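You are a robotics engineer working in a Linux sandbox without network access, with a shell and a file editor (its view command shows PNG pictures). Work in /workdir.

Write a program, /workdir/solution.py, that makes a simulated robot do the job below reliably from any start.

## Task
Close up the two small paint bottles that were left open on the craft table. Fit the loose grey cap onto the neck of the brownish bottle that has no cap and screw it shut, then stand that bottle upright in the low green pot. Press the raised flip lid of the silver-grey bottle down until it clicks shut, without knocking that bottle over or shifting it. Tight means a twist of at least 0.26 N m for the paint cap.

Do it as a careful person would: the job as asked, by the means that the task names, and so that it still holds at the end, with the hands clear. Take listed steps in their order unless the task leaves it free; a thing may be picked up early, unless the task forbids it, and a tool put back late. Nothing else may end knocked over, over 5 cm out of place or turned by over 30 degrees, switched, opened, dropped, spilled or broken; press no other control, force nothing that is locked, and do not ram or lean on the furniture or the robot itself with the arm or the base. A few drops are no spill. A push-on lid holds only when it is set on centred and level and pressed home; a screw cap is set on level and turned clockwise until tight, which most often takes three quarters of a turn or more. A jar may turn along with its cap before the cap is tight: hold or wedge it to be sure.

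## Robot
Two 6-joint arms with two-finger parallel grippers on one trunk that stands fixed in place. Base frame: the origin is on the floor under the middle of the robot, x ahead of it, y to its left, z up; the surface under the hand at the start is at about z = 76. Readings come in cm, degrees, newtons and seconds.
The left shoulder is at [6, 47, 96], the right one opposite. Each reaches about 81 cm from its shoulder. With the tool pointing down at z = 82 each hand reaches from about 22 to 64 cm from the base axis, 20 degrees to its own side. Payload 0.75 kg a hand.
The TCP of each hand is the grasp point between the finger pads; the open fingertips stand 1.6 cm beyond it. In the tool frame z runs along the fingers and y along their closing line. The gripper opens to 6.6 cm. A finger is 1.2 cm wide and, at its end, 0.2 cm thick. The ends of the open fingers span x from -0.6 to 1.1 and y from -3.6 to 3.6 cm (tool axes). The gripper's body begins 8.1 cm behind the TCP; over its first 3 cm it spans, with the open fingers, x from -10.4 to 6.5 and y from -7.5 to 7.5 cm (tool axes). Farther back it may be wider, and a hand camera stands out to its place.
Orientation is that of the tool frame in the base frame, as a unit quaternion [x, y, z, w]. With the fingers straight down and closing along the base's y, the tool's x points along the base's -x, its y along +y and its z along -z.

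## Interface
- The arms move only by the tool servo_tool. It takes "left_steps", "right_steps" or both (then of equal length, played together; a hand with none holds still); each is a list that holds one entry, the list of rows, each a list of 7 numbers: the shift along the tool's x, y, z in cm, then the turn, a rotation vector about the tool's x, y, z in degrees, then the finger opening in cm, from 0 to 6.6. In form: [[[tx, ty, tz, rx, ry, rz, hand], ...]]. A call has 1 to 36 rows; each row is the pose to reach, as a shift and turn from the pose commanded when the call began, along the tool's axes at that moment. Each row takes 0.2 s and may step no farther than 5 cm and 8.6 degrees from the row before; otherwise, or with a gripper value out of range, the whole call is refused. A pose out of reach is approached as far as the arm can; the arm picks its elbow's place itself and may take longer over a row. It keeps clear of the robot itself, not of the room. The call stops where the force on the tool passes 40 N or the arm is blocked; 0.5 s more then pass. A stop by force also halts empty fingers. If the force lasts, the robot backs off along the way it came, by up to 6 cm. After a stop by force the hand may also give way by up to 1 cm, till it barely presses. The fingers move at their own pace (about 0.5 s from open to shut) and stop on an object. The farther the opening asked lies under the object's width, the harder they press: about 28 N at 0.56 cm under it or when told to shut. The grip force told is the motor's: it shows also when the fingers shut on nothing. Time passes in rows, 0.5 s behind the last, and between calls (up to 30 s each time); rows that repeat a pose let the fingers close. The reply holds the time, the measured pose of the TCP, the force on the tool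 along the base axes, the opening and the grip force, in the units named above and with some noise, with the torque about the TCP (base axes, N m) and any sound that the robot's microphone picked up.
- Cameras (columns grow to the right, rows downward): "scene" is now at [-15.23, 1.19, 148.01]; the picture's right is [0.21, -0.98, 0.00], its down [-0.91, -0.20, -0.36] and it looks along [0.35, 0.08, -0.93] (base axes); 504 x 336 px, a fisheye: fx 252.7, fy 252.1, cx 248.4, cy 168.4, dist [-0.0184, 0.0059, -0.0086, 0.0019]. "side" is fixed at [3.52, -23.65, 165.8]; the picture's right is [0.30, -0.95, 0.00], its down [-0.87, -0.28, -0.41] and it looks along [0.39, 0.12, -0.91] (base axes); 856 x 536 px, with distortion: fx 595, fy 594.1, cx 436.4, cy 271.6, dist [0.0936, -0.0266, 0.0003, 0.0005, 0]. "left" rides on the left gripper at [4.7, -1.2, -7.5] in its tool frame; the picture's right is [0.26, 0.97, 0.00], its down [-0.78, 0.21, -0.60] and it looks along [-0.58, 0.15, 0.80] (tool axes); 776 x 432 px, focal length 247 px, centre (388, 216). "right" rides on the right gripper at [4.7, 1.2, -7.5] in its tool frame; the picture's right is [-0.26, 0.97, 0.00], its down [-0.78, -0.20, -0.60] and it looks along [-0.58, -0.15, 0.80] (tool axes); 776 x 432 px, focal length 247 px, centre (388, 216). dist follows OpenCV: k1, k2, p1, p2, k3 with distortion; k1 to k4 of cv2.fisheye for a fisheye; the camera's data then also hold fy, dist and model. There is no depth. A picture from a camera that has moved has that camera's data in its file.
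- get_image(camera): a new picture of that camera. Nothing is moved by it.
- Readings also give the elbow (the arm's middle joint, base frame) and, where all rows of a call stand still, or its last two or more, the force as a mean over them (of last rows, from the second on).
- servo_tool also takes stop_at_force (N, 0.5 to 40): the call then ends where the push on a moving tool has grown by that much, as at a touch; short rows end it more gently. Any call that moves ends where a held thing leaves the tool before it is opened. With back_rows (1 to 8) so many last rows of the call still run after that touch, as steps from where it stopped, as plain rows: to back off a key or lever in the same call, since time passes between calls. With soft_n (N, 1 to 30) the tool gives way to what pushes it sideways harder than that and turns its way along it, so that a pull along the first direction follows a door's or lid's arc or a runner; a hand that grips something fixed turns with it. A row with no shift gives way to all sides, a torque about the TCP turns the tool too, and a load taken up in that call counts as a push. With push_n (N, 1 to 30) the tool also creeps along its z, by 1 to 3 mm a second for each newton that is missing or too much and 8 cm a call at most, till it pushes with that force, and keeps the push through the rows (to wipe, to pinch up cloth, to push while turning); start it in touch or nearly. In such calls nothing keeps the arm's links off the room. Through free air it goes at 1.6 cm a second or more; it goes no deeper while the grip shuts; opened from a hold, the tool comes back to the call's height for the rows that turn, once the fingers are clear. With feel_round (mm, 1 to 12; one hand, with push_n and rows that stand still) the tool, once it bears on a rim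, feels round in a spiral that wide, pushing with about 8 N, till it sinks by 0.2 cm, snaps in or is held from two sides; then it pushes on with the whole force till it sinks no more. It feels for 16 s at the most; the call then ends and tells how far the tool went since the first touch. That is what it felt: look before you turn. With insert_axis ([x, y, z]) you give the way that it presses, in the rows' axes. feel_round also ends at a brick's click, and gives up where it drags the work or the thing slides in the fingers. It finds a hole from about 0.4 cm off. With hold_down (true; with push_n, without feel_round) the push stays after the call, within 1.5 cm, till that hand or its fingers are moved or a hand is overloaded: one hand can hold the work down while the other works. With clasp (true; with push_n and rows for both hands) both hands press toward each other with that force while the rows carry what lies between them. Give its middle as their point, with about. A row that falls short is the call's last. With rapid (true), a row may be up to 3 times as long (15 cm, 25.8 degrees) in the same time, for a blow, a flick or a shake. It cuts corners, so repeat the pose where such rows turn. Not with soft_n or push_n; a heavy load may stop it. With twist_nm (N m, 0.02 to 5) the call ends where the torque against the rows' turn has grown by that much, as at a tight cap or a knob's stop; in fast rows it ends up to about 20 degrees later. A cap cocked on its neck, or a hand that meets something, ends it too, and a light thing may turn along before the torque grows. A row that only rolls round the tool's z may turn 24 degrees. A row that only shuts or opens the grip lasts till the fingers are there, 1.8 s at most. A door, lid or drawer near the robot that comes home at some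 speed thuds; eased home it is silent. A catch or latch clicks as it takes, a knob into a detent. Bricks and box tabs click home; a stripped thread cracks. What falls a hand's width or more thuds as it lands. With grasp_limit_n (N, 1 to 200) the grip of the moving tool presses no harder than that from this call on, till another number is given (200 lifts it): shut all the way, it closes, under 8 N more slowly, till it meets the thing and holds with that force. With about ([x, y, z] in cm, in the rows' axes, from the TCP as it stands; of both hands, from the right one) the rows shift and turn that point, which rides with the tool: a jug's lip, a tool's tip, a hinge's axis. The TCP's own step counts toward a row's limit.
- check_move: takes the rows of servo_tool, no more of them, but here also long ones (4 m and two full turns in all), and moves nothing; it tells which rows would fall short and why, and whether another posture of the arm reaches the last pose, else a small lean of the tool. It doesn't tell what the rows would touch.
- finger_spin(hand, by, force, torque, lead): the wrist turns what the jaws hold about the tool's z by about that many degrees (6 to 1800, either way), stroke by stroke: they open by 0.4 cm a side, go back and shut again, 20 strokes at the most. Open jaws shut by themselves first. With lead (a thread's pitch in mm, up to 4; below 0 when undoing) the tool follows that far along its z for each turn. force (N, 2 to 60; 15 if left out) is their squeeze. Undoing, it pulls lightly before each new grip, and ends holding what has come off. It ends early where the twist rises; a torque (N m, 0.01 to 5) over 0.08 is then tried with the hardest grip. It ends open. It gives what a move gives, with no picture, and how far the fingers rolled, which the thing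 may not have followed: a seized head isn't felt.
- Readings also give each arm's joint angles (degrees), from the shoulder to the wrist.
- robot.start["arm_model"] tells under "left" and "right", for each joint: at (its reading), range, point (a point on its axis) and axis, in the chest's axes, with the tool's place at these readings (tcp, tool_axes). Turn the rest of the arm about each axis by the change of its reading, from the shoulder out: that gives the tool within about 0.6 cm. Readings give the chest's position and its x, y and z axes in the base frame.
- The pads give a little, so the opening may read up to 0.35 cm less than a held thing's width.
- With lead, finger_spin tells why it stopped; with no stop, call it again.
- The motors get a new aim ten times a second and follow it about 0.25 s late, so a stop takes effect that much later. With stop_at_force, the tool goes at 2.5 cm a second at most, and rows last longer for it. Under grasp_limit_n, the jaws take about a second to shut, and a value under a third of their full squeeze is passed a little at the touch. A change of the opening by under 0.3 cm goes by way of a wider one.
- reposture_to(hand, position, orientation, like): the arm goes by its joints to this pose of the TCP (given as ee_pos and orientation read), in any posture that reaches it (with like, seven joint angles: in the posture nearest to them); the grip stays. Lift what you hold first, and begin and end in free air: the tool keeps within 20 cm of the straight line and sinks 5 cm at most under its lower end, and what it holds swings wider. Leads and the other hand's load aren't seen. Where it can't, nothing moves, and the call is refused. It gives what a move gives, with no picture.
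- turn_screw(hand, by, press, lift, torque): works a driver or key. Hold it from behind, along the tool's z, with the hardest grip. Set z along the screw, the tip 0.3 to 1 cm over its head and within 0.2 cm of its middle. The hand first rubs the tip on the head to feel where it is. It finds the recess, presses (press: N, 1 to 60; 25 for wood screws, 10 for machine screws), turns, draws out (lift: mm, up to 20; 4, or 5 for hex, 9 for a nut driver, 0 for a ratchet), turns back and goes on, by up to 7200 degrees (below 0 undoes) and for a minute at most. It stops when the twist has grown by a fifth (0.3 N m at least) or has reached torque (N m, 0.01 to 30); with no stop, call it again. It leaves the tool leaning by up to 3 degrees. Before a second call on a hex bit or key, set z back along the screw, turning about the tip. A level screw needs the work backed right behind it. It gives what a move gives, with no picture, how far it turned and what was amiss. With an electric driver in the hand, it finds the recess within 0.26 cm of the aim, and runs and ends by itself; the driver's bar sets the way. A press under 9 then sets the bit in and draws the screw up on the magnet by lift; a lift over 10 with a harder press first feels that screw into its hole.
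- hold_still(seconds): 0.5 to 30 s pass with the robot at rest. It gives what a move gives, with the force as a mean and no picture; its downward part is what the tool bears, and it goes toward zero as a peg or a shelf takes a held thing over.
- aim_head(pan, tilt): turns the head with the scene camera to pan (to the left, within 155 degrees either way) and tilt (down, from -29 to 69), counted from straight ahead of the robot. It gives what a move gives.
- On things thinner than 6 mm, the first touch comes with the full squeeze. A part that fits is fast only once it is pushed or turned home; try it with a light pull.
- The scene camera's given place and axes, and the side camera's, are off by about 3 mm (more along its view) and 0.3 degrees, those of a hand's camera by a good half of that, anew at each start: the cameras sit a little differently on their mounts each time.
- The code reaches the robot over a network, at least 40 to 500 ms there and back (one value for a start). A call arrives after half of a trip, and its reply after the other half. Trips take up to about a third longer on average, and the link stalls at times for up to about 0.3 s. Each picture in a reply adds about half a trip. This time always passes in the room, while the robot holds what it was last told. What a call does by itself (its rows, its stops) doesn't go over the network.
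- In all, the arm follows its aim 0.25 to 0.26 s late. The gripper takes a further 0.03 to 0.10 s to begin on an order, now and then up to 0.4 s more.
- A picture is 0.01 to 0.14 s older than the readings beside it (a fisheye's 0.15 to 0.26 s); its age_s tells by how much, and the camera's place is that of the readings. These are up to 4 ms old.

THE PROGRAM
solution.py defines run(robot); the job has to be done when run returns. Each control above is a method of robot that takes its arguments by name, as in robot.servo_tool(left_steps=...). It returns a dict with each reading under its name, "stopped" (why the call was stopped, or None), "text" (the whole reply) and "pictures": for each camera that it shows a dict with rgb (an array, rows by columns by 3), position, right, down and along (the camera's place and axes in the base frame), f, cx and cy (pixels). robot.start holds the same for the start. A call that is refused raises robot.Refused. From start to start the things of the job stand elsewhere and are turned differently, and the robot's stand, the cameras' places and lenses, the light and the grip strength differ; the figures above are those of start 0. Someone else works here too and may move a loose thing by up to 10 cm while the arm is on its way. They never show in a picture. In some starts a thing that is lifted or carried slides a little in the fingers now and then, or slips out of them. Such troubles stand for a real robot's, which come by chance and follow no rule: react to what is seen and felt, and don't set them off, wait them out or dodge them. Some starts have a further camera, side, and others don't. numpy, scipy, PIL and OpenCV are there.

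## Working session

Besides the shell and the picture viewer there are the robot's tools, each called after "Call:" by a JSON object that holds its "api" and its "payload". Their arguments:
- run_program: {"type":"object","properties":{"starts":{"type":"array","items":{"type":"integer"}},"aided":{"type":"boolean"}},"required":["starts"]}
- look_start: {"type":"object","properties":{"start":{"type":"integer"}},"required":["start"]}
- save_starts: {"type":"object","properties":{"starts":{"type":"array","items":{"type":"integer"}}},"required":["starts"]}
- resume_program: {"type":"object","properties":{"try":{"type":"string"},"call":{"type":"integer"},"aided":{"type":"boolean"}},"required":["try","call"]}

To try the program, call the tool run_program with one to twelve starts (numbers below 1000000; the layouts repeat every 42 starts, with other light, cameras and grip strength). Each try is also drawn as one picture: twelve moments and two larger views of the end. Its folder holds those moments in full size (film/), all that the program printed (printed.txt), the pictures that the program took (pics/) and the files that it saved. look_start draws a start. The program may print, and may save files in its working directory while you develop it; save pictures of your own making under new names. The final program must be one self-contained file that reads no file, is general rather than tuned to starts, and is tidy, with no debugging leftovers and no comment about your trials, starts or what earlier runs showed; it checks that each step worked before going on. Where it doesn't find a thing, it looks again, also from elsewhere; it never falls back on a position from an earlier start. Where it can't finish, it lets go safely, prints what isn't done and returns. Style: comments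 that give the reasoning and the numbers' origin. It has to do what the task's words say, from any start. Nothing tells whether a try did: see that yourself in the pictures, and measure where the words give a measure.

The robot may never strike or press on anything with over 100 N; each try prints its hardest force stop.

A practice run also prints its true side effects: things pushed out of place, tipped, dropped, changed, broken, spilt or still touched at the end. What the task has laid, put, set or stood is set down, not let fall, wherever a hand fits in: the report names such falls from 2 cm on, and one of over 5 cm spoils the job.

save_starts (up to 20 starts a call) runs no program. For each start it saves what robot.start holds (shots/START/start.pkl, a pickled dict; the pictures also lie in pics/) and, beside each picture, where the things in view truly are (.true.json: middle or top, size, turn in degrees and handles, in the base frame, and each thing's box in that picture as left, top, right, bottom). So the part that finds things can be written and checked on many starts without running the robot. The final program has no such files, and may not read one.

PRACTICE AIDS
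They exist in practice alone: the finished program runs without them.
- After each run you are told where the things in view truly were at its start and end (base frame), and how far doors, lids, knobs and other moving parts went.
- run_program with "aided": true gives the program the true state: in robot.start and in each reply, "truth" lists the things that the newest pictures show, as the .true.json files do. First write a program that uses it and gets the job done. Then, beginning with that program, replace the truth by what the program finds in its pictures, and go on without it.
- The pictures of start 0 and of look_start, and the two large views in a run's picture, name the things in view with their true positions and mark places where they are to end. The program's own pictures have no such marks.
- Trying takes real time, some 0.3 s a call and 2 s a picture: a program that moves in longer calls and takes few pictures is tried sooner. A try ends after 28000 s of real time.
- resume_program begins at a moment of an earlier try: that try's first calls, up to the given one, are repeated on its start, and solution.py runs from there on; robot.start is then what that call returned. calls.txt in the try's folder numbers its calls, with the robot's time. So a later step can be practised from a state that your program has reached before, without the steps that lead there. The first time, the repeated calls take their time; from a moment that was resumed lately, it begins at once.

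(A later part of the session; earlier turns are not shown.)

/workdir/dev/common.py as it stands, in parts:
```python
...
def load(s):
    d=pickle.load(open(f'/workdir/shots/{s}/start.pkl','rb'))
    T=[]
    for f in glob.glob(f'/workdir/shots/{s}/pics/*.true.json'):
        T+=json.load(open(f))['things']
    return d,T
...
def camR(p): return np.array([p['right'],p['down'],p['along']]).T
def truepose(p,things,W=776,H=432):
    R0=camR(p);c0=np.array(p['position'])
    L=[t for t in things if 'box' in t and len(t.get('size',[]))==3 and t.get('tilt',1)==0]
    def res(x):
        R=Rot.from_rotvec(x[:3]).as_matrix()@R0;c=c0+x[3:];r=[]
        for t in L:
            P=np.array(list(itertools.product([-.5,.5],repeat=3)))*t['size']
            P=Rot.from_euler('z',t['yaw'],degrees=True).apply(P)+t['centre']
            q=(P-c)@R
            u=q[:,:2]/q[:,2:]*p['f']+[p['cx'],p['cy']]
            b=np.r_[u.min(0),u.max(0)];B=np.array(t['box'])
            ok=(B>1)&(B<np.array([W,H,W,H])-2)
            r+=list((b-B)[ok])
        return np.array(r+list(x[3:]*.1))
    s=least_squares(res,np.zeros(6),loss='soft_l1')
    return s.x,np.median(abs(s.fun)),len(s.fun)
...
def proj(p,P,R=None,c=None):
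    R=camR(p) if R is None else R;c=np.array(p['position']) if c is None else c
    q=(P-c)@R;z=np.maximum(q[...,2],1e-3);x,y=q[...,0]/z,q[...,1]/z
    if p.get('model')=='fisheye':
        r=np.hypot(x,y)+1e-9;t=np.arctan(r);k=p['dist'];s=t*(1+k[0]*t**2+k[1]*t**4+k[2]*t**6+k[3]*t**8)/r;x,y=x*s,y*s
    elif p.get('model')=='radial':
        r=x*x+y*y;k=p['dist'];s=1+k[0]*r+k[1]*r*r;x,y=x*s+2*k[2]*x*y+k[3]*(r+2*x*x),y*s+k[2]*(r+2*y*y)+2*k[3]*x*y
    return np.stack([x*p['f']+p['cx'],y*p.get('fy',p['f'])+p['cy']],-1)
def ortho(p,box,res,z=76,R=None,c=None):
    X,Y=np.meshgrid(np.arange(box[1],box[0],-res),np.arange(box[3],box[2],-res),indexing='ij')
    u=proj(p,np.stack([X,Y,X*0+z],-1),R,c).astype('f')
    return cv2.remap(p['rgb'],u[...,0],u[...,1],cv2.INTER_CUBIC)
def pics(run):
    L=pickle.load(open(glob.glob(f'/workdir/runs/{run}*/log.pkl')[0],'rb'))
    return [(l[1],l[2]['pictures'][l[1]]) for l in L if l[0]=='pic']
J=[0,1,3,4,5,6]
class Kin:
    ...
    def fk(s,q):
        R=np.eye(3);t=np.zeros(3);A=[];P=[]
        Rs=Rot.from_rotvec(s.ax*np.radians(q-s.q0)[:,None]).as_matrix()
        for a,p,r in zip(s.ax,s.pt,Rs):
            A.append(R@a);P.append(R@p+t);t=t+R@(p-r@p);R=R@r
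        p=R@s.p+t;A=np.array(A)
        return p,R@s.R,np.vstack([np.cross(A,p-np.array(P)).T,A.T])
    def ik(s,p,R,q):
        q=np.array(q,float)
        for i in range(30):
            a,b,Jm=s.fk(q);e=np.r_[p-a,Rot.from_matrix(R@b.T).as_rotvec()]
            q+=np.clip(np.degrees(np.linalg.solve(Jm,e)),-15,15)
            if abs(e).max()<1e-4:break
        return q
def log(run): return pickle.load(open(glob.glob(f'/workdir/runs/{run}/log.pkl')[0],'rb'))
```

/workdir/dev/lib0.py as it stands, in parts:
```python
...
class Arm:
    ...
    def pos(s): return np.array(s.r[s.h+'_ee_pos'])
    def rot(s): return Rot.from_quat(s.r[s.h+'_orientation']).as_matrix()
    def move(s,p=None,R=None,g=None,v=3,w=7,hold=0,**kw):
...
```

```bash
cd /workdir/dev; cat > ba0.py <<'E'
from common import *
import sys,time
from scipy.sparse import lil_matrix
run=sys.argv[1];s=int(run.split('start')[1])
L=log(run);V=[];last=None
for l in L:
    if l[0]=='move': last=l[4]
    elif l[1]!='scene':
        p=l[2]['pictures'][l[1]];p['h']=l[1];p['r']=last;V.append(p)
masks={}
for h in('left','right'):
    a=np.array([v['rgb'].max(2) for v in V if v['h']==h]);m=np.percentile(a,35,axis=0)>70
    masks[h]=cv2.erode(cv2.morphologyEx(m.astype('u1'),cv2.MORPH_CLOSE,np.ones((5,5))),np.ones((15,15)),borderValue=0)
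sift=cv2.SIFT_create(contrastThreshold=.02)
box=(22,85,-65,35);res=.08
for v in V:
    im=cv2.cvtColor(ortho(v,box,res),cv2.COLOR_RGB2GRAY)
    m=ortho({**v,'rgb':masks.get(v['h'],np.ones(v['rgb'].shape[:2],'u1'))*255},box,res)
    k=sift.detect(im,(m>200).astype('u1'))
    k=list({(round(a.pt[0]),round(a.pt[1])):a for a in k}.values())
    for a in k:a.angle=0
    k,v['d']=sift.compute(im,k)
    u=np.array([a.pt for a in k])-.25;v['P']=np.c_[box[1]-u[:,1]*res,box[3]-u[:,0]*res,u[:,0]*0+76];v['u']=proj(v,v['P'])
    v['ray']=(v['P']-v['position']);v['ray']/=np.linalg.norm(v['ray'],axis=1)[:,None]
bf=cv2.BFMatcher();M=[];rng=np.random.default_rng(0)
for i in range(len(V)):
    for j in range(i):
        m=[(a.queryIdx,a.trainIdx) for a,b in bf.knnMatch(V[i]['d'],V[j]['d'],k=2) if a.distance<.7*b.distance]
        if len(m)<15:continue
        m=np.array(m);A,B=V[i]['P'][m[:,0],:2],V[j]['P'][m[:,1],:2]
        H,ok=cv2.findHomography(A,B,cv2.RANSAC,.5);m=m[ok[:,0]>0]
        if len(m)<12:continue
        m=m[rng.permutation(len(m))[:60]]
        M+=[(i,j,*V[i]['ray'][a],*V[j]['ray'][b]) for a,b in m]
M=np.array(M);I,Jx=M[:,0].astype(int),M[:,1].astype(int);C=np.array([v['position'] for v in V])
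def tri(x):
    x=x.reshape(-1,6);Rm=Rot.from_rotvec(x[:,:3]).as_matrix();c=C+x[:,3:]
    a=np.einsum('nij,nj->ni',Rm[I],M[:,2:5]);b=np.einsum('nij,nj->ni',Rm[Jx],M[:,5:8])
    a=a/a[:,2:];b=b/b[:,2:]
    pa=c[I]+a*(76.8-c[I][:,2:]);pb=c[Jx]+b*(76.8-c[Jx][:,2:])
    sg=np.hypot(np.linalg.norm(pa-c[I],axis=1)/F[I],np.linalg.norm(pb-c[Jx],axis=1)/F[Jx])[:,None]*.3
    e=(pa-pb)[:,:2]/sg;g=(a-b)[:,:2]/sg
    h=-(e*g).sum(1)/((g*g).sum(1)+1/1.5**2)
    return e+g*h[:,None],h,pa+a*h[:,None],np.linalg.norm(g,axis=1)
F=np.array([v['f'] for v in V])
W=np.array([[1/.005]*3+[1/.3]*3 if v['h']=='side' else [1/.06]*3+[1/.7]*3 for v in V]).ravel()*5
def fun(x):
    e,h,_,_=tri(x);return np.r_[np.c_[e,h/1.5].ravel(),x*W]
x=np.zeros(len(V)*6);n=len(M)
from scipy.sparse import coo_matrix
for it in range(30):
    e,h,_,_=tri(x);r=np.c_[e,h/1.5];w=1/np.sqrt(1+(r*r).sum(1)/max(2,30*.6**it)**2)
    rows=[];cols=[];vals=[]
    for idx in (I,Jx):
        pass
    Jm=[]
    for k in range(len(x)):
        d=x.copy();d[k]+=1e-5;e2,h2,_,_=tri(d);Jm.append(coo_matrix((((np.c_[e2,h2/1.5]-r)*w[:,None]).ravel()/1e-5)[None])) if it%6==0 else None
        if it%6: break
    if it%6==0:
        import scipy.sparse as sp;JJ=sp.vstack(Jm).tocsr();w0=w
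    JW=JJ.multiply(np.repeat(w/w0,3)[None]).tocsr()
    x-=np.linalg.solve((JW@JW.T).toarray()+np.diag(W**2),JW@(r*w[:,None]).ravel()+W**2*x)
e,h,P,g=tri(x);print('res',np.median(abs(e)),n)
ok=(g>10)&(np.abs(e).max(1)<2);print(np.histogram(h[ok],np.arange(-1.2,1.3,.2))[0])
x=x.reshape(-1,6)
out=[]
f=lambda a,n=1:' '.join(f'{x:.{n}f}' for x in a)
for k,v in enumerate(V):
    if v['h']=='side':print(np.degrees(x[k,:3]),x[k,3:]);continue
    h=v['h'];tcp=np.array(v['r'][h+'_ee_pos']);t=Rot.from_rotvec(x[k,:3]).apply(tcp-C[k])+C[k]+x[k,3:]-tcp
    Rt=Rot.from_quat(v['r'][h+'_orientation']).as_matrix()
    q=np.array(v['r'][h+'_joint angles'])[J]
    Jm=Kin(load(s)[0]['arm_model'][h]).fk(q)[2]
    print(h[0],f(q,0),'| w',f(np.degrees(x[k,:3])),'| tcp',f(t,2),'| dq',f(np.degrees(np.linalg.solve(Jm,np.r_[t,x[k,:3]]))),((I==k)|(Jx==k)).sum())
    out.append((h,q,x[k],t))
pickle.dump(out,open(f'ba_{run}.pkl','wb'))
E
time python3 ba0.py 004_start0
```

```text
res 0.2863481679487445 25942
[  11   75  399 1510 3479 1180  393  993  311   25    8   13]
[-0.06  0.63 -0.06] [ 0.77  0.53 -0.31]
r 18 -12 114 0 78 18 | w 3.0 3.3 -2.0 | tcp -0.37 0.91 0.13 | dq -0.7 1.2 -1.5 3.9 2.5 0.4 1358
r 34 -4 106 -0 78 34 | w 2.0 4.0 -2.0 | tcp -0.44 0.45 0.07 | dq -1.2 1.2 -1.5 4.0 2.5 -0.1 1583
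r 46 8 91 -0 81 46 | w 1.1 4.4 -1.7 | tcp -0.35 0.01 0.04 | dq -1.6 1.0 -1.5 4.0 2.7 -0.5 1660
r 54 24 67 -0 88 54 | w 0.5 4.6 -1.2 | tcp -0.17 -0.28 0.03 | dq -1.7 1.0 -1.7 4.1 2.9 -0.7 1790
r 46 11 89 -1 82 46 | w 1.1 4.4 -1.8 | tcp -0.33 0.03 0.06 | dq -1.6 1.1 -1.6 4.0 2.7 -0.5 1632
r 46 11 89 -1 81 2 | w 1.2 4.4 -1.8 | tcp -0.31 0.05 0.07 | dq -1.6 1.1 -1.7 4.1 2.8 -0.5 1831
r 46 11 90 -0 81 91 | w 1.1 4.5 -1.7 | tcp -0.43 -0.02 0.05 | dq -1.6 0.9 -1.3 4.1 2.7 -0.5 1592
r 46 10 90 -0 81 47 | w 1.1 4.5 -1.8 | tcp -0.34 0.03 0.08 | dq -1.6 1.1 -1.6 4.1 2.8 -0.5 1663
r 52 5 98 -13 69 55 | w 0.6 4.4 -2.4 | tcp -0.30 -0.25 -0.27 | dq -1.7 1.0 -1.5 4.2 2.6 -0.9 1642
r 46 9 90 -1 81 46 | w 1.1 4.4 -1.7 | tcp -0.33 0.04 0.06 | dq -1.6 1.1 -1.6 4.0 2.8 -0.5 1695
r 41 16 81 9 94 41 | w 1.6 4.3 -1.4 | tcp -0.27 0.17 0.35 | dq -1.5 1.1 -1.6 3.9 2.7 -0.2 1805
r 46 11 89 0 82 46 | w 1.2 4.5 -1.8 | tcp -0.36 0.04 0.09 | dq -1.6 1.0 -1.6 4.1 2.8 -0.5 1611
r 38 25 77 -0 78 38 | w 1.7 4.2 -1.9 | tcp -0.46 -0.03 0.06 | dq -1.3 0.8 -1.4 4.0 2.9 -0.3 1776
r 38 26 76 -0 78 -22 | w 1.8 4.2 -1.9 | tcp -0.43 0.02 0.07 | dq -1.3 0.9 -1.6 4.0 2.9 -0.3 1297
r 37 26 76 -0 78 -82 | w 1.8 4.1 -1.9 | tcp -0.52 0.13 0.07 | dq -1.1 0.9 -1.5 4.0 2.9 -0.0 1712
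r 37 26 76 -0 78 -132 | w 1.9 4.1 -1.9 | tcp -0.64 0.10 0.08 | dq -1.1 0.5 -1.1 4.1 2.6 -0.0 1224
r 37 26 76 -0 78 -23 | w 1.8 4.2 -1.9 | tcp -0.38 0.03 0.04 | dq -1.3 1.0 -1.7 4.0 3.0 -0.2 1308
r 37 26 76 -0 78 97 | w 1.7 4.2 -2.0 | tcp -0.56 -0.08 0.04 | dq -1.3 0.6 -1.1 4.0 2.8 -0.2 1606
r 27 26 81 -0 74 27 | w 2.4 3.7 -2.3 | tcp -0.58 0.14 0.09 | dq -1.2 0.6 -1.2 4.0 2.8 -0.1 1460
r 27 28 85 -0 66 27 | w 2.2 3.7 -2.7 | tcp -0.62 0.10 0.14 | dq -1.1 0.4 -1.0 4.0 2.9 0.0 1145
r 33 23 84 -0 75 33 | w 2.0 4.0 -2.3 | tcp -0.50 0.10 0.07 | dq -1.3 0.8 -1.3 4.0 2.8 -0.2 1632
r 51 26 78 -0 76 51 | w 0.6 4.5 -2.1 | tcp -0.27 -0.30 0.05 | dq -1.6 0.8 -1.4 4.0 2.9 -0.5 1693
r 46 26 77 2 47 -5 | w 1.1 4.3 -2.0 | tcp 0.06 -0.45 -0.25 | dq -1.4 0.7 -1.3 4.0 2.8 -0.2 1343
r 44 30 78 32 34 -47 | w 1.3 4.1 -1.9 | tcp 0.38 -0.29 0.15 | dq -1.2 0.6 -1.5 2.2 2.7 2.0 498
r 22 -5 108 0 77 22 | w 2.8 3.4 -2.0 | tcp -0.39 0.75 0.08 | dq -0.9 1.2 -1.5 4.0 2.4 0.2 1451
l 42 8 90 0 80 41 | w 0.9 -1.3 1.0 | tcp -0.25 -0.02 0.27 | dq 1.0 -0.7 0.4 -1.6 -0.1 2.2 841
l 51 23 69 0 87 51 | w 0.4 -1.5 1.3 | tcp -0.32 0.03 0.41 | dq 0.9 -1.0 0.8 -1.4 -0.4 2.2 1019
l 51 23 68 0 88 6 | w 0.4 -1.5 1.4 | tcp -0.28 -0.00 0.35 | dq 0.9 -0.9 0.7 -1.4 -0.4 2.3 1122
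l 56 26 70 -4 64 12 | w -0.4 -0.8 1.0 | tcp -0.55 -0.03 0.55 | dq 0.9 -1.3 1.2 -1.2 -0.6 2.1 1386
l 61 29 74 -14 43 23 | w -1.1 -0.5 0.3 | tcp -0.93 -0.24 0.73 | dq 1.1 -1.4 1.3 -1.2 -0.8 2.2 1421
l 65 33 69 -27 53 52 | w -1.6 -0.9 0.2 | tcp -0.90 -0.28 0.92 | dq 1.1 -1.6 1.6 -1.3 -0.9 2.4 1085
l 60 29 87 -37 20 46 | w -1.5 0.1 -0.8 | tcp -1.31 -0.45 0.70 | dq 1.2 -1.4 1.5 -1.4 -1.1 2.4 872
l 61 29 76 -14 42 24 | w -1.1 -0.6 0.2 | tcp -0.92 -0.26 0.70 | dq 1.1 -1.4 1.4 -1.3 -0.9 2.3 1336
l 46 20 93 -1 34 2 | w -0.4 -0.3 -0.1 | tcp -0.93 -0.33 0.37 | dq 1.1 -1.2 1.2 -0.9 -0.6 1.6 1142
l 40 20 91 26 41 -46 | w 0.4 0.2 0.1 | tcp -0.88 -0.16 0.04 | dq 1.0 -0.9 1.2 -1.1 -0.3 1.7 1069
l 37 25 76 1 79 -53 | w 1.2 -1.0 1.0 | tcp -0.38 -0.09 0.25 | dq 1.0 -0.7 0.6 -1.6 -0.0 2.3 583
real	3m42.831s
user	6m45.767s
sys	0m2.132s
```

```bash
cd /workdir/dev; python3 -c "
from common import *
np.set_printoptions(precision=2)
for s in (0,1,2):
  d,T=load(s)
  K={h:Kin(d['arm_model'][h]) for h in ('left','right')}
  for hh in K:
    E=[];TQ=[];D=[];prev=np.array(d[hh+'_joint angles'])[J]
    for l in log(f'004_start{s}'):
        if l[0]!='move' or l[1]!=hh:continue
        _,h,p,R,r=l;q=np.array(r[h+'_joint angles'])[J]
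        qc=K[h].ik(p,R,q);a,b,Jm=K[h].fk(q)
        E.append(qc-q);TQ.append(-Jm.T@np.r_[np.array(r[h+'_ft_force'])/100,r[h+'_wrist_torque']]);D.append(q-prev);prev=q
    E,TQ,D=map(np.array,(E,TQ,D))
    fit=[np.polyfit(TQ[:,j],E[:,j],1) for j in range(6)]
    print(s,hh,'deg/Nm',np.array(fit)[:,0],'off',np.array(fit)[:,1],'rms',np.array([np.std(np.polyval(fit[j],TQ[:,j])-E[:,j]) for j in range(6)]))
    print('   e+',np.array([np.median(E[D[:,j]>2,j]) for j in range(6)]),'e-',np.array([np.median(E[D[:,j]<-2,j]) for j in range(6)]),'t+',np.array([np.median(TQ[D[:,j]>2,j]) for j in range(6)]),'t-',np.array([np.median(TQ[D[:,j]<-2,j]) for j in range(6)]))
"
```

```text
0 left deg/Nm [ 0.15  0.01  0.13 -0.63 -0.18 -0.18] off [ 0.03  0.32 -0.09 -0.08 -0.13 -0.05] rms [0.22 0.95 0.21 0.42 0.25 0.49]
   e+ [0.13 0.88 0.46 0.42 0.5  0.19] e- [-0.22 -1.1  -0.79 -0.03 -0.51 -0.48] t+ [ 0.19 -1.31  3.93 -0.02 -3.17 -0.03] t- [-0.49 -0.07 -5.26  0.03  1.96  0.03]
0 right deg/Nm [ 0.28  0.01  0.1  -0.39 -0.04  3.82] off [-0.09 -0.28  0.15  0.52 -0.19 -0.26] rms [0.1  0.76 0.21 0.21 0.25 0.26]
   e+ [0.   0.62 0.6  0.85 0.33 0.15] e- [-0.25 -1.54 -0.66  0.03 -0.45 -0.54] t+ [ 0.09 -1.52  4.42  0.01 -2.75  0.02] t- [-0.25  0.33 -5.58 -0.11  1.23  0.  ]
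1 left deg/Nm [ 0.21  0.2   0.12 -0.24 -0.13 -2.06] off [ 0.12  0.15  0.04 -0.27 -0.25  0.09] rms [0.27 0.88 0.21 0.36 0.3  0.43]
   e+ [0.31 0.68 0.38 0.12 0.15 0.25] e- [-0.26 -1.18 -0.56 -0.34 -0.52 -0.26] t+ [ 0.39 -1.13  3.24  0.11 -2.75 -0.01] t- [-0.5  -0.31 -4.6  -0.09  1.89  0.05]
1 right deg/Nm [ 0.29  0.07  0.1  -0.34 -0.04  4.03] off [-0.05 -0.29  0.23  0.12 -0.1   0.02] rms [0.15 0.65 0.29 0.25 0.28 0.26]
   e+ [0.12 0.46 0.46 0.5  0.22 0.36] e- [-0.25 -1.42 -0.57 -0.45 -0.26 -0.34] t+ [ 0.05 -1.18  3.39 -0.05 -2.38  0.01] t- [-0.23  0.05 -4.57 -0.09  0.38 -0.01]
2 left deg/Nm [ 0.16  0.    0.12 -0.45 -0.13 -3.13] off [ 0.06  0.28 -0.04 -0.16 -0.16 -0.03] rms [0.25 0.89 0.22 0.37 0.27 0.38]
   e+ [0.2  0.86 0.46 0.31 0.37 0.19] e- [-0.25 -0.94 -0.86 -0.23 -0.46 -0.37] t+ [ 0.55 -1.62  4.28  0.07 -3.44 -0.02] t- [-0.63 -0.06 -5.9   0.07  2.19  0.02]
2 right deg/Nm [ 0.31 -0.05  0.11 -0.24 -0.05  3.51] off [ 0.04 -0.17  0.1  -0.05 -0.15  0.05] rms [0.15 0.7  0.23 0.23 0.22 0.24]
   e+ [0.3  0.68 0.57 0.36 0.27 0.29] e- [-0.18 -1.22 -0.73 -0.55 -0.41 -0.36] t+ [ 0.12 -1.47  4.24 -0.04 -2.75  0.02] t- [-0.45  0.45 -5.53 -0.1   1.1  -0.  ]
```

```bash
cd /workdir/dev; python3 -c "
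from common import *
np.set_printoptions(precision=2)
for s in (0,2):
  d,T=load(s)
  K={h:Kin(d['arm_model'][h]) for h in ('left','right')}
  for hh in K:
    E=[];TQ=[];D=[];prev=np.array(d[hh+'_joint angles'])[J]
    for l in log(f'004_start{s}'):
        if l[0]!='move' or l[1]!=hh:continue
        _,h,p,R,r=l;q=np.array(r[h+'_joint angles'])[J]
        qc=K[h].ik(p,R,q);a,b,Jm=K[h].fk(q)
        F=np.array(r[h+'_ft_force'])/100
        E.append(qc-q);TQ.append(-Jm.T@np.r_[F,r[h+'_wrist_torque']+np.cross(-20*b[:,2],F)]);D.append(q-prev);prev=q
    E,TQ,D=map(np.array,(E,TQ,D))
    fit=[np.polyfit(TQ[:,j],E[:,j],1) for j in range(6)]
    print(s,hh,'deg/Nm',np.array(fit)[:,0],'off',np.array(fit)[:,1],'rms',np.array([np.std(np.polyval(fit[j],TQ[:,j])-E[:,j]) for j in range(6)]))
    print('  t+',np.array([np.median(TQ[D[:,j]>2,j]) for j in range(6)]),'t-',np.array([np.median(TQ[D[:,j]<-2,j]) for j in range(6)]))
"
```

```text
0 left deg/Nm [ 0.57  0.42  0.34  1.4   1.21 -0.14] off [-0.    0.23 -0.13 -0.06  0.04 -0.05] rms [0.19 0.21 0.21 0.42 0.24 0.49]
  t+ [ 0.21  1.62  1.46  0.04  0.37 -0.03] t- [-0.15 -2.84 -1.99 -0.11 -0.33  0.03]
0 right deg/Nm [0.28 0.38 0.25 0.16 0.63 3.88] off [-0.09 -0.31  0.15  0.55 -0.14 -0.26] rms [0.1  0.21 0.18 0.22 0.17 0.26]
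  t+ [0.09 1.71 1.72 0.11 0.33 0.02] t- [-0.19 -2.94 -2.26 -0.08 -0.33  0.  ]
2 left deg/Nm [ 0.43  0.36  0.31  2.91  1.35 -3.05] off [ 0.04  0.14 -0.09 -0.13 -0.07 -0.03] rms [0.23 0.23 0.17 0.26 0.27 0.38]
  t+ [ 0.52  1.98  1.91  0.08  0.26 -0.02] t- [-0.18 -3.08 -2.22 -0.11 -0.26  0.02]
2 right deg/Nm [0.37 0.38 0.27 0.51 0.59 3.56] off [ 0.03 -0.18  0.1  -0.03 -0.14  0.05] rms [0.14 0.2  0.2  0.23 0.16 0.24]
  t+ [0.22 1.77 1.78 0.09 0.33 0.02] t- [-0.33 -2.97 -2.3  -0.09 -0.35 -0.  ]
```

```bash
cd /workdir/dev; python3 -c "
from common import *
np.set_printoptions(precision=3)
for h in ('left','right'):
  A=[];B=[]
  for s in range(40):
    d,T=load(s);p=d['pictures'][h];Rt=Rot.from_quat(d[h+'_orientation']).as_matrix()
    A.append(Rt.T@(p['position']-d[h+'_ee_pos']));B.append(Rt.T@camR(p))
  c=np.mean(A,0);Rc=np.mean(B,0);print(c,np.std(A,0),Rc.T)
ims=np.array([load(s)[0]['pictures']['right']['rgb'] for s in range(40)])
m=np.median(ims,0).astype('u1')
cv2.imwrite('/tmp/a.png',cv2.resize((255*(m/255.)**.6).astype('u1'),None,fx=1.5,fy=1.5)[:,:,::-1])
for u,y in [((317,180),-3.3),((322,198),-3.3),((280,400),-3.3),((262,432),-3.3),((476,140),3.3),((478,165),3.3),((615,405),3.3),((650,432),3.3)]:
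    r=Rc@[(u[0]-388)/246.9,(u[1]-216)/246.9,1];print(u,c+r*(y-c[1])/r[1])
"
```

```text
[ 4.727 -1.248 -7.51 ] [0.051 0.054 0.018] [[ 0.256  0.967 -0.   ]
 [-0.776  0.206 -0.596]
 [-0.576  0.153  0.803]]
[ 4.714  1.239 -7.597] [0.04  0.038 0.02 ] [[-0.256  0.967  0.   ]
 [-0.776 -0.205 -0.596]
 [-0.577 -0.153  0.803]]
(317, 180) [ 0.3   -3.3    2.474]
(322, 198) [-0.458 -3.3    2.094]
(280, 400) [-1.782 -3.3   -5.367]
(262, 432) [-1.468 -3.3   -6.054]
(476, 140) [1.246 3.3   0.379]
(478, 165) [0.373 3.3   0.291]
(615, 405) [-0.292  3.3   -6.364]
(650, 432) [ 0.175  3.3   -6.761]
```

View /tmp/a.png

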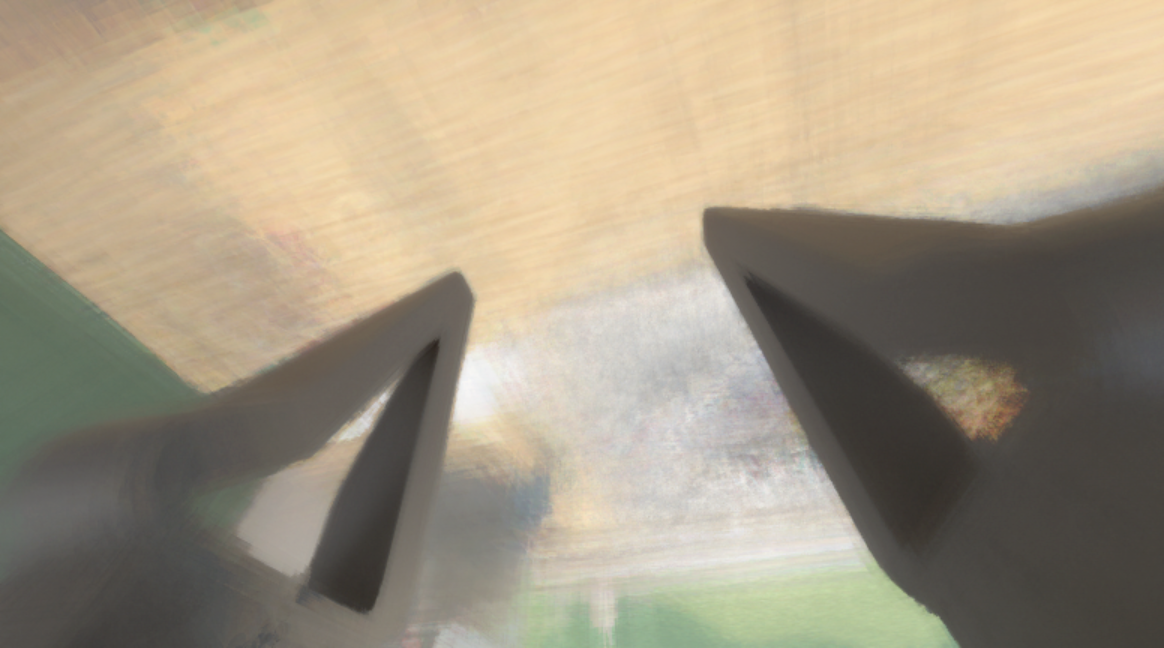

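```bash
cd /workdir/dev; cat > ba1.py <<'E'
from common import *
import sys,time
import scipy.sparse as sp
run=sys.argv[1];s=int(run.split('start')[1])
L=log(run);V=[];last=None
K={h:Kin(load(s)[0]['arm_model'][h]) for h in ('left','right')}
for l in L:
    if l[0]=='move': last=l[4]
    elif l[1] in K:
        p=l[2]['pictures'][l[1]];h=p['h']=l[1];p['r']=last;V.append(p)
        p['tcp']=np.array(last[h+'_ee_pos']);p['Rt']=Rot.from_quat(last[h+'_orientation']).as_matrix()
        p['q']=np.array(last[h+'_joint angles'])[J];p['J']=K[h].fk(p['q'])[2]
print(np.std([v['Rt'].T@(v['position']-v['tcp']) for v in V if v['h']=='right'],0),np.mean([v['Rt'].T@(v['position']-v['tcp']) for v in V if v['h']=='right'],0))
mk=np.full((432,776),255,'u1')
cv2.fillPoly(mk,[np.array([(0,285),(130,250),(305,168),(328,195),(280,432),(0,432)]),np.array([(458,128),(690,135),(776,105),(776,432),(610,432),(458,168)])],0)
mk[:3]=mk[-3:]=0;mk[:,:3]=mk[:,-3:]=0
masks={'right':mk,'left':mk[:,::-1].copy()}
cache=f'/tmp/M_{run}.pkl'
t0=time.time()
if not os.path.exists(cache):
  sift=cv2.SIFT_create(contrastThreshold=.012)
  box=(22,85,-65,35);res=.1
  for v in V:
    o=ortho(v,box,res);im=cv2.cvtColor(o,cv2.COLOR_RGB2GRAY)
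    m=cv2.erode((ortho({**v,'rgb':masks[v['h']]},box,res)>200).astype('u1'),np.ones((15,15)))
    k=sift.detect(im,m)
    k=list({(int(a.pt[0]/12),int(a.pt[1]/12)):a for a in sorted(k,key=lambda a:a.response) if a.size<15}.values())
    for a in k:a.angle=0
    k,v['d']=sift.compute(im,k)
    u=np.array([a.pt for a in k])-.25;v['P']=np.c_[box[1]-u[:,1]*res,box[3]-u[:,0]*res,u[:,0]*0+76]
    v['ray']=(v['P']-v['position']);v['ray']/=np.linalg.norm(v['ray'],axis=1)[:,None]
  bf=cv2.BFMatcher();M=[];print('feat',time.time()-t0,[len(v['d']) for v in V])
  for i in range(len(V)):
    for j in range(i):
        m=[(a.queryIdx,a.trainIdx) for a,b in bf.knnMatch(V[i]['d'],V[j]['d'],k=2) if a.distance<.75*b.distance]
        if len(m)<15:continue
        m=np.array(m);A,B=V[i]['P'][m[:,0],:2],V[j]['P'][m[:,1],:2]
        H,ok=cv2.findHomography(A,B,cv2.RANSAC,1.);m=m[ok[:,0]>0]
        if len(m)<12:continue
        M+=[(i,j,*V[i]['ray'][a],*V[j]['ray'][b]) for a,b in m]
  pickle.dump(np.array(M),open(cache,'wb'));print('match',time.time()-t0)
M=pickle.load(open(cache,'rb'))
I,Jx=M[:,0].astype(int),M[:,1].astype(int);C=np.array([v['position'] for v in V]);n=len(M)
def tri(xa,xb):
    a=Rot.from_rotvec(xa[:,3:]).apply(M[:,2:5]);b=Rot.from_rotvec(xb[:,3:]).apply(M[:,5:8]);ca=C[I]+xa[:,:3];cb=C[Jx]+xb[:,:3]
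    a=a/a[:,2:];b=b/b[:,2:]
    pa=ca+a*(76.8-ca[:,2:]);pb=cb+b*(76.8-cb[:,2:])
    sg=np.hypot(np.linalg.norm(pa-ca,axis=1),np.linalg.norm(pb-cb,axis=1))[:,None]*.3/247
    e=(pa-pb)[:,:2]/sg;g=(a-b)[:,:2]/sg
    h=-(e*g).sum(1)/((g*g).sum(1)+1/4**2)
    return np.c_[e+g*h[:,None],h/4],h,pa+a*h[:,None],np.linalg.norm(g,axis=1)
nv=len(V);A=np.zeros((nv*6,24+nv*6));sig=[]
for k,v in enumerate(V):
    Jm=v['J'].copy();Jm[:3]+=np.cross(Jm[3:].T,C[k]-v['tcp']).T;Jm*=np.pi/180
    o=12*(v['h']=='left');A[6*k:6*k+6,o:o+6]=Jm;A[6*k:6*k+6,o+6:o+12]=np.kron(np.eye(2),v['Rt']);A[6*k:6*k+6,24+6*k:30+6*k]=Jm
sig=np.array(([2.5]*6+[.2]*3+[.003]*3)*2+[.1,.1,.1,.2,.2,.2]*nv)
th=np.zeros(len(sig))
for it in range(15):
    x=(A@th).reshape(-1,6);r=tri(x[I],x[Jx])[0];w=.3/np.sqrt(1+(r*r).sum(1)/max(1.5,40*.6**it)**2)
    if it%4==0: D=np.stack([(tri(x[I]+d[:6],x[Jx]+d[6:])[0]-r)/1e-5 for d in np.eye(12)*1e-5],-1)
    cols=np.c_[I[:,None]*6+np.arange(6),Jx[:,None]*6+np.arange(6)]
    S=sp.csr_matrix(((D*w[:,None,None]).ravel(),np.repeat(cols,3,0).ravel(),np.arange(3*n+1)*12),(3*n,nv*6))
    Hs=A.T@(S.T@S).toarray()@A+np.diag(sig**-2.)
    th-=np.linalg.solve(Hs,A.T@(S.T@(r*w[:,None]).ravel())+th/sig**2)
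x=(A@th).reshape(-1,6);e,h,P,g=tri(x[I],x[Jx]);print('res',np.median(abs(e[:,:2])),n,time.time()-t0)
ok=(g>10)&(np.abs(e).max(1)<1);print(np.histogram(h[ok]+.8,np.arange(-.55,1.7,.1))[0])
w=ok&(h<-.5)&(h>-1.2);print('wood plane',np.linalg.lstsq(np.c_[P[w,:2]-[40,-15],np.ones(w.sum())],P[w,2],rcond=None)[0]*[57,57,1])
print(th[:12],th[12:24]);print(np.sqrt(np.diag(np.linalg.inv(Hs)))[:24])
f=lambda a,n=1:' '.join(f'{x:.{n}f}' for x in a)
d=th[24:].reshape(-1,6)
for k,v in enumerate(V):
    if len(sys.argv)>2 or abs(d[k]).max()>.3: print(k,v['h'][0],f(v['q'],0),'|',f(d[k],2))
print(np.median(abs(d),0))
E
export OMP_NUM_THREADS=1; for s in 0 1 2; do python3 ba1.py 004_start$s | cut -c1-180; done
```

```text
[0.04 0.04 0.03] [ 4.74  1.25 -7.59]
feat 11.728009939193726 [1160, 1412, 1561, 1606, 1549, 1830, 1114, 1508, 1433, 1541, 1600, 1548, 1042, 1599, 1004, 659, 1613, 941, 850, 710, 1002, 1259, 1201, 931, 1196, 1053, 1262
match 31.606438398361206
res 0.31671350643598106 28454 33.31427335739136
[  10    3    7   18   20   18   36   60  122  388 1461 1281  337  102   53   27   34   39   42   63  185  180]
wood plane [ 0.25  0.04 76.1 ]
[-1.55  0.01 -0.37  3.94  2.12 -0.4  -0.04 -0.02 -0.24  0.   -0.   -0.  ] [ 1.4  -1.12  0.71 -2.16 -0.37  2.66  0.08 -0.   -0.24  0.    0.   -0.  ]
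[0.14 0.14 0.24 0.13 0.21 0.2  0.03 0.03 0.07 0.   0.   0.   0.08 0.27 0.34 0.15 0.14 0.24 0.07 0.05 0.07 0.   0.   0.  ]
[0.03 0.02 0.02 0.04 0.04 0.02]
[0.03 0.04 0.02] [ 4.74  1.22 -7.6 ]
feat 11.699048280715942 [644, 786, 841, 869, 840, 1025, 552, 858, 829, 855, 1014, 848, 837, 1122, 672, 500, 1159, 512, 696, 628, 749, 780, 792, 645, 691, 980, 1230, 1636, 1629, 146
match 21.55848002433777
res 0.27365899879924793 32510 23.552428007125854
[   2    3    5    5   15   11   28   63   85  248 1680 2523  747  182   69   49   52   33   34   59  181  330]
wood plane [ 0.21  0.   76.12]
[-0.16  0.26 -0.63  0.46  1.68  3.12 -0.07  0.08 -0.25  0.   -0.    0.  ] [ 0.01 -0.17 -0.3   0.07  1.49 -2.86 -0.13  0.13  0.04  0.    0.    0.  ]
[0.13 0.14 0.23 0.12 0.19 0.19 0.03 0.03 0.07 0.   0.   0.   0.08 0.26 0.33 0.15 0.14 0.24 0.07 0.05 0.07 0.   0.   0.  ]
[0.02 0.03 0.01 0.02 0.03 0.03]
[0.04 0.04 0.02] [ 4.75  1.24 -7.61]
feat 12.41377592086792 [1038, 1336, 1459, 1534, 1426, 1794, 1028, 1407, 1389, 1436, 1531, 1444, 1075, 1538, 874, 598, 1541, 828, 842, 699, 989, 1181, 1131, 859, 1123, 649, 806, 105
match 27.611564874649048
res 0.3071899644552397 30900 29.452928066253662
[   8    9    9   15   13   25   59  123  356  985 1197  594  259  137   78   45   32   32   30   54   97   77]
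wood plane [ 0.13  0.1  76.14]
[ 1.14  0.12 -0.6  -2.75 -1.19 -0.73 -0.12  0.21 -0.13 -0.   -0.   -0.  ] [-1.08 -0.09 -0.52  2.25  0.91  0.96 -0.01 -0.1  -0.15 -0.    0.    0.  ]
[0.14 0.14 0.23 0.12 0.2  0.19 0.03 0.03 0.07 0.   0.   0.   0.09 0.28 0.34 0.14 0.15 0.24 0.07 0.06 0.08 0.   0.   0.  ]
[0.02 0.02 0.02 0.04 0.03 0.04]
```

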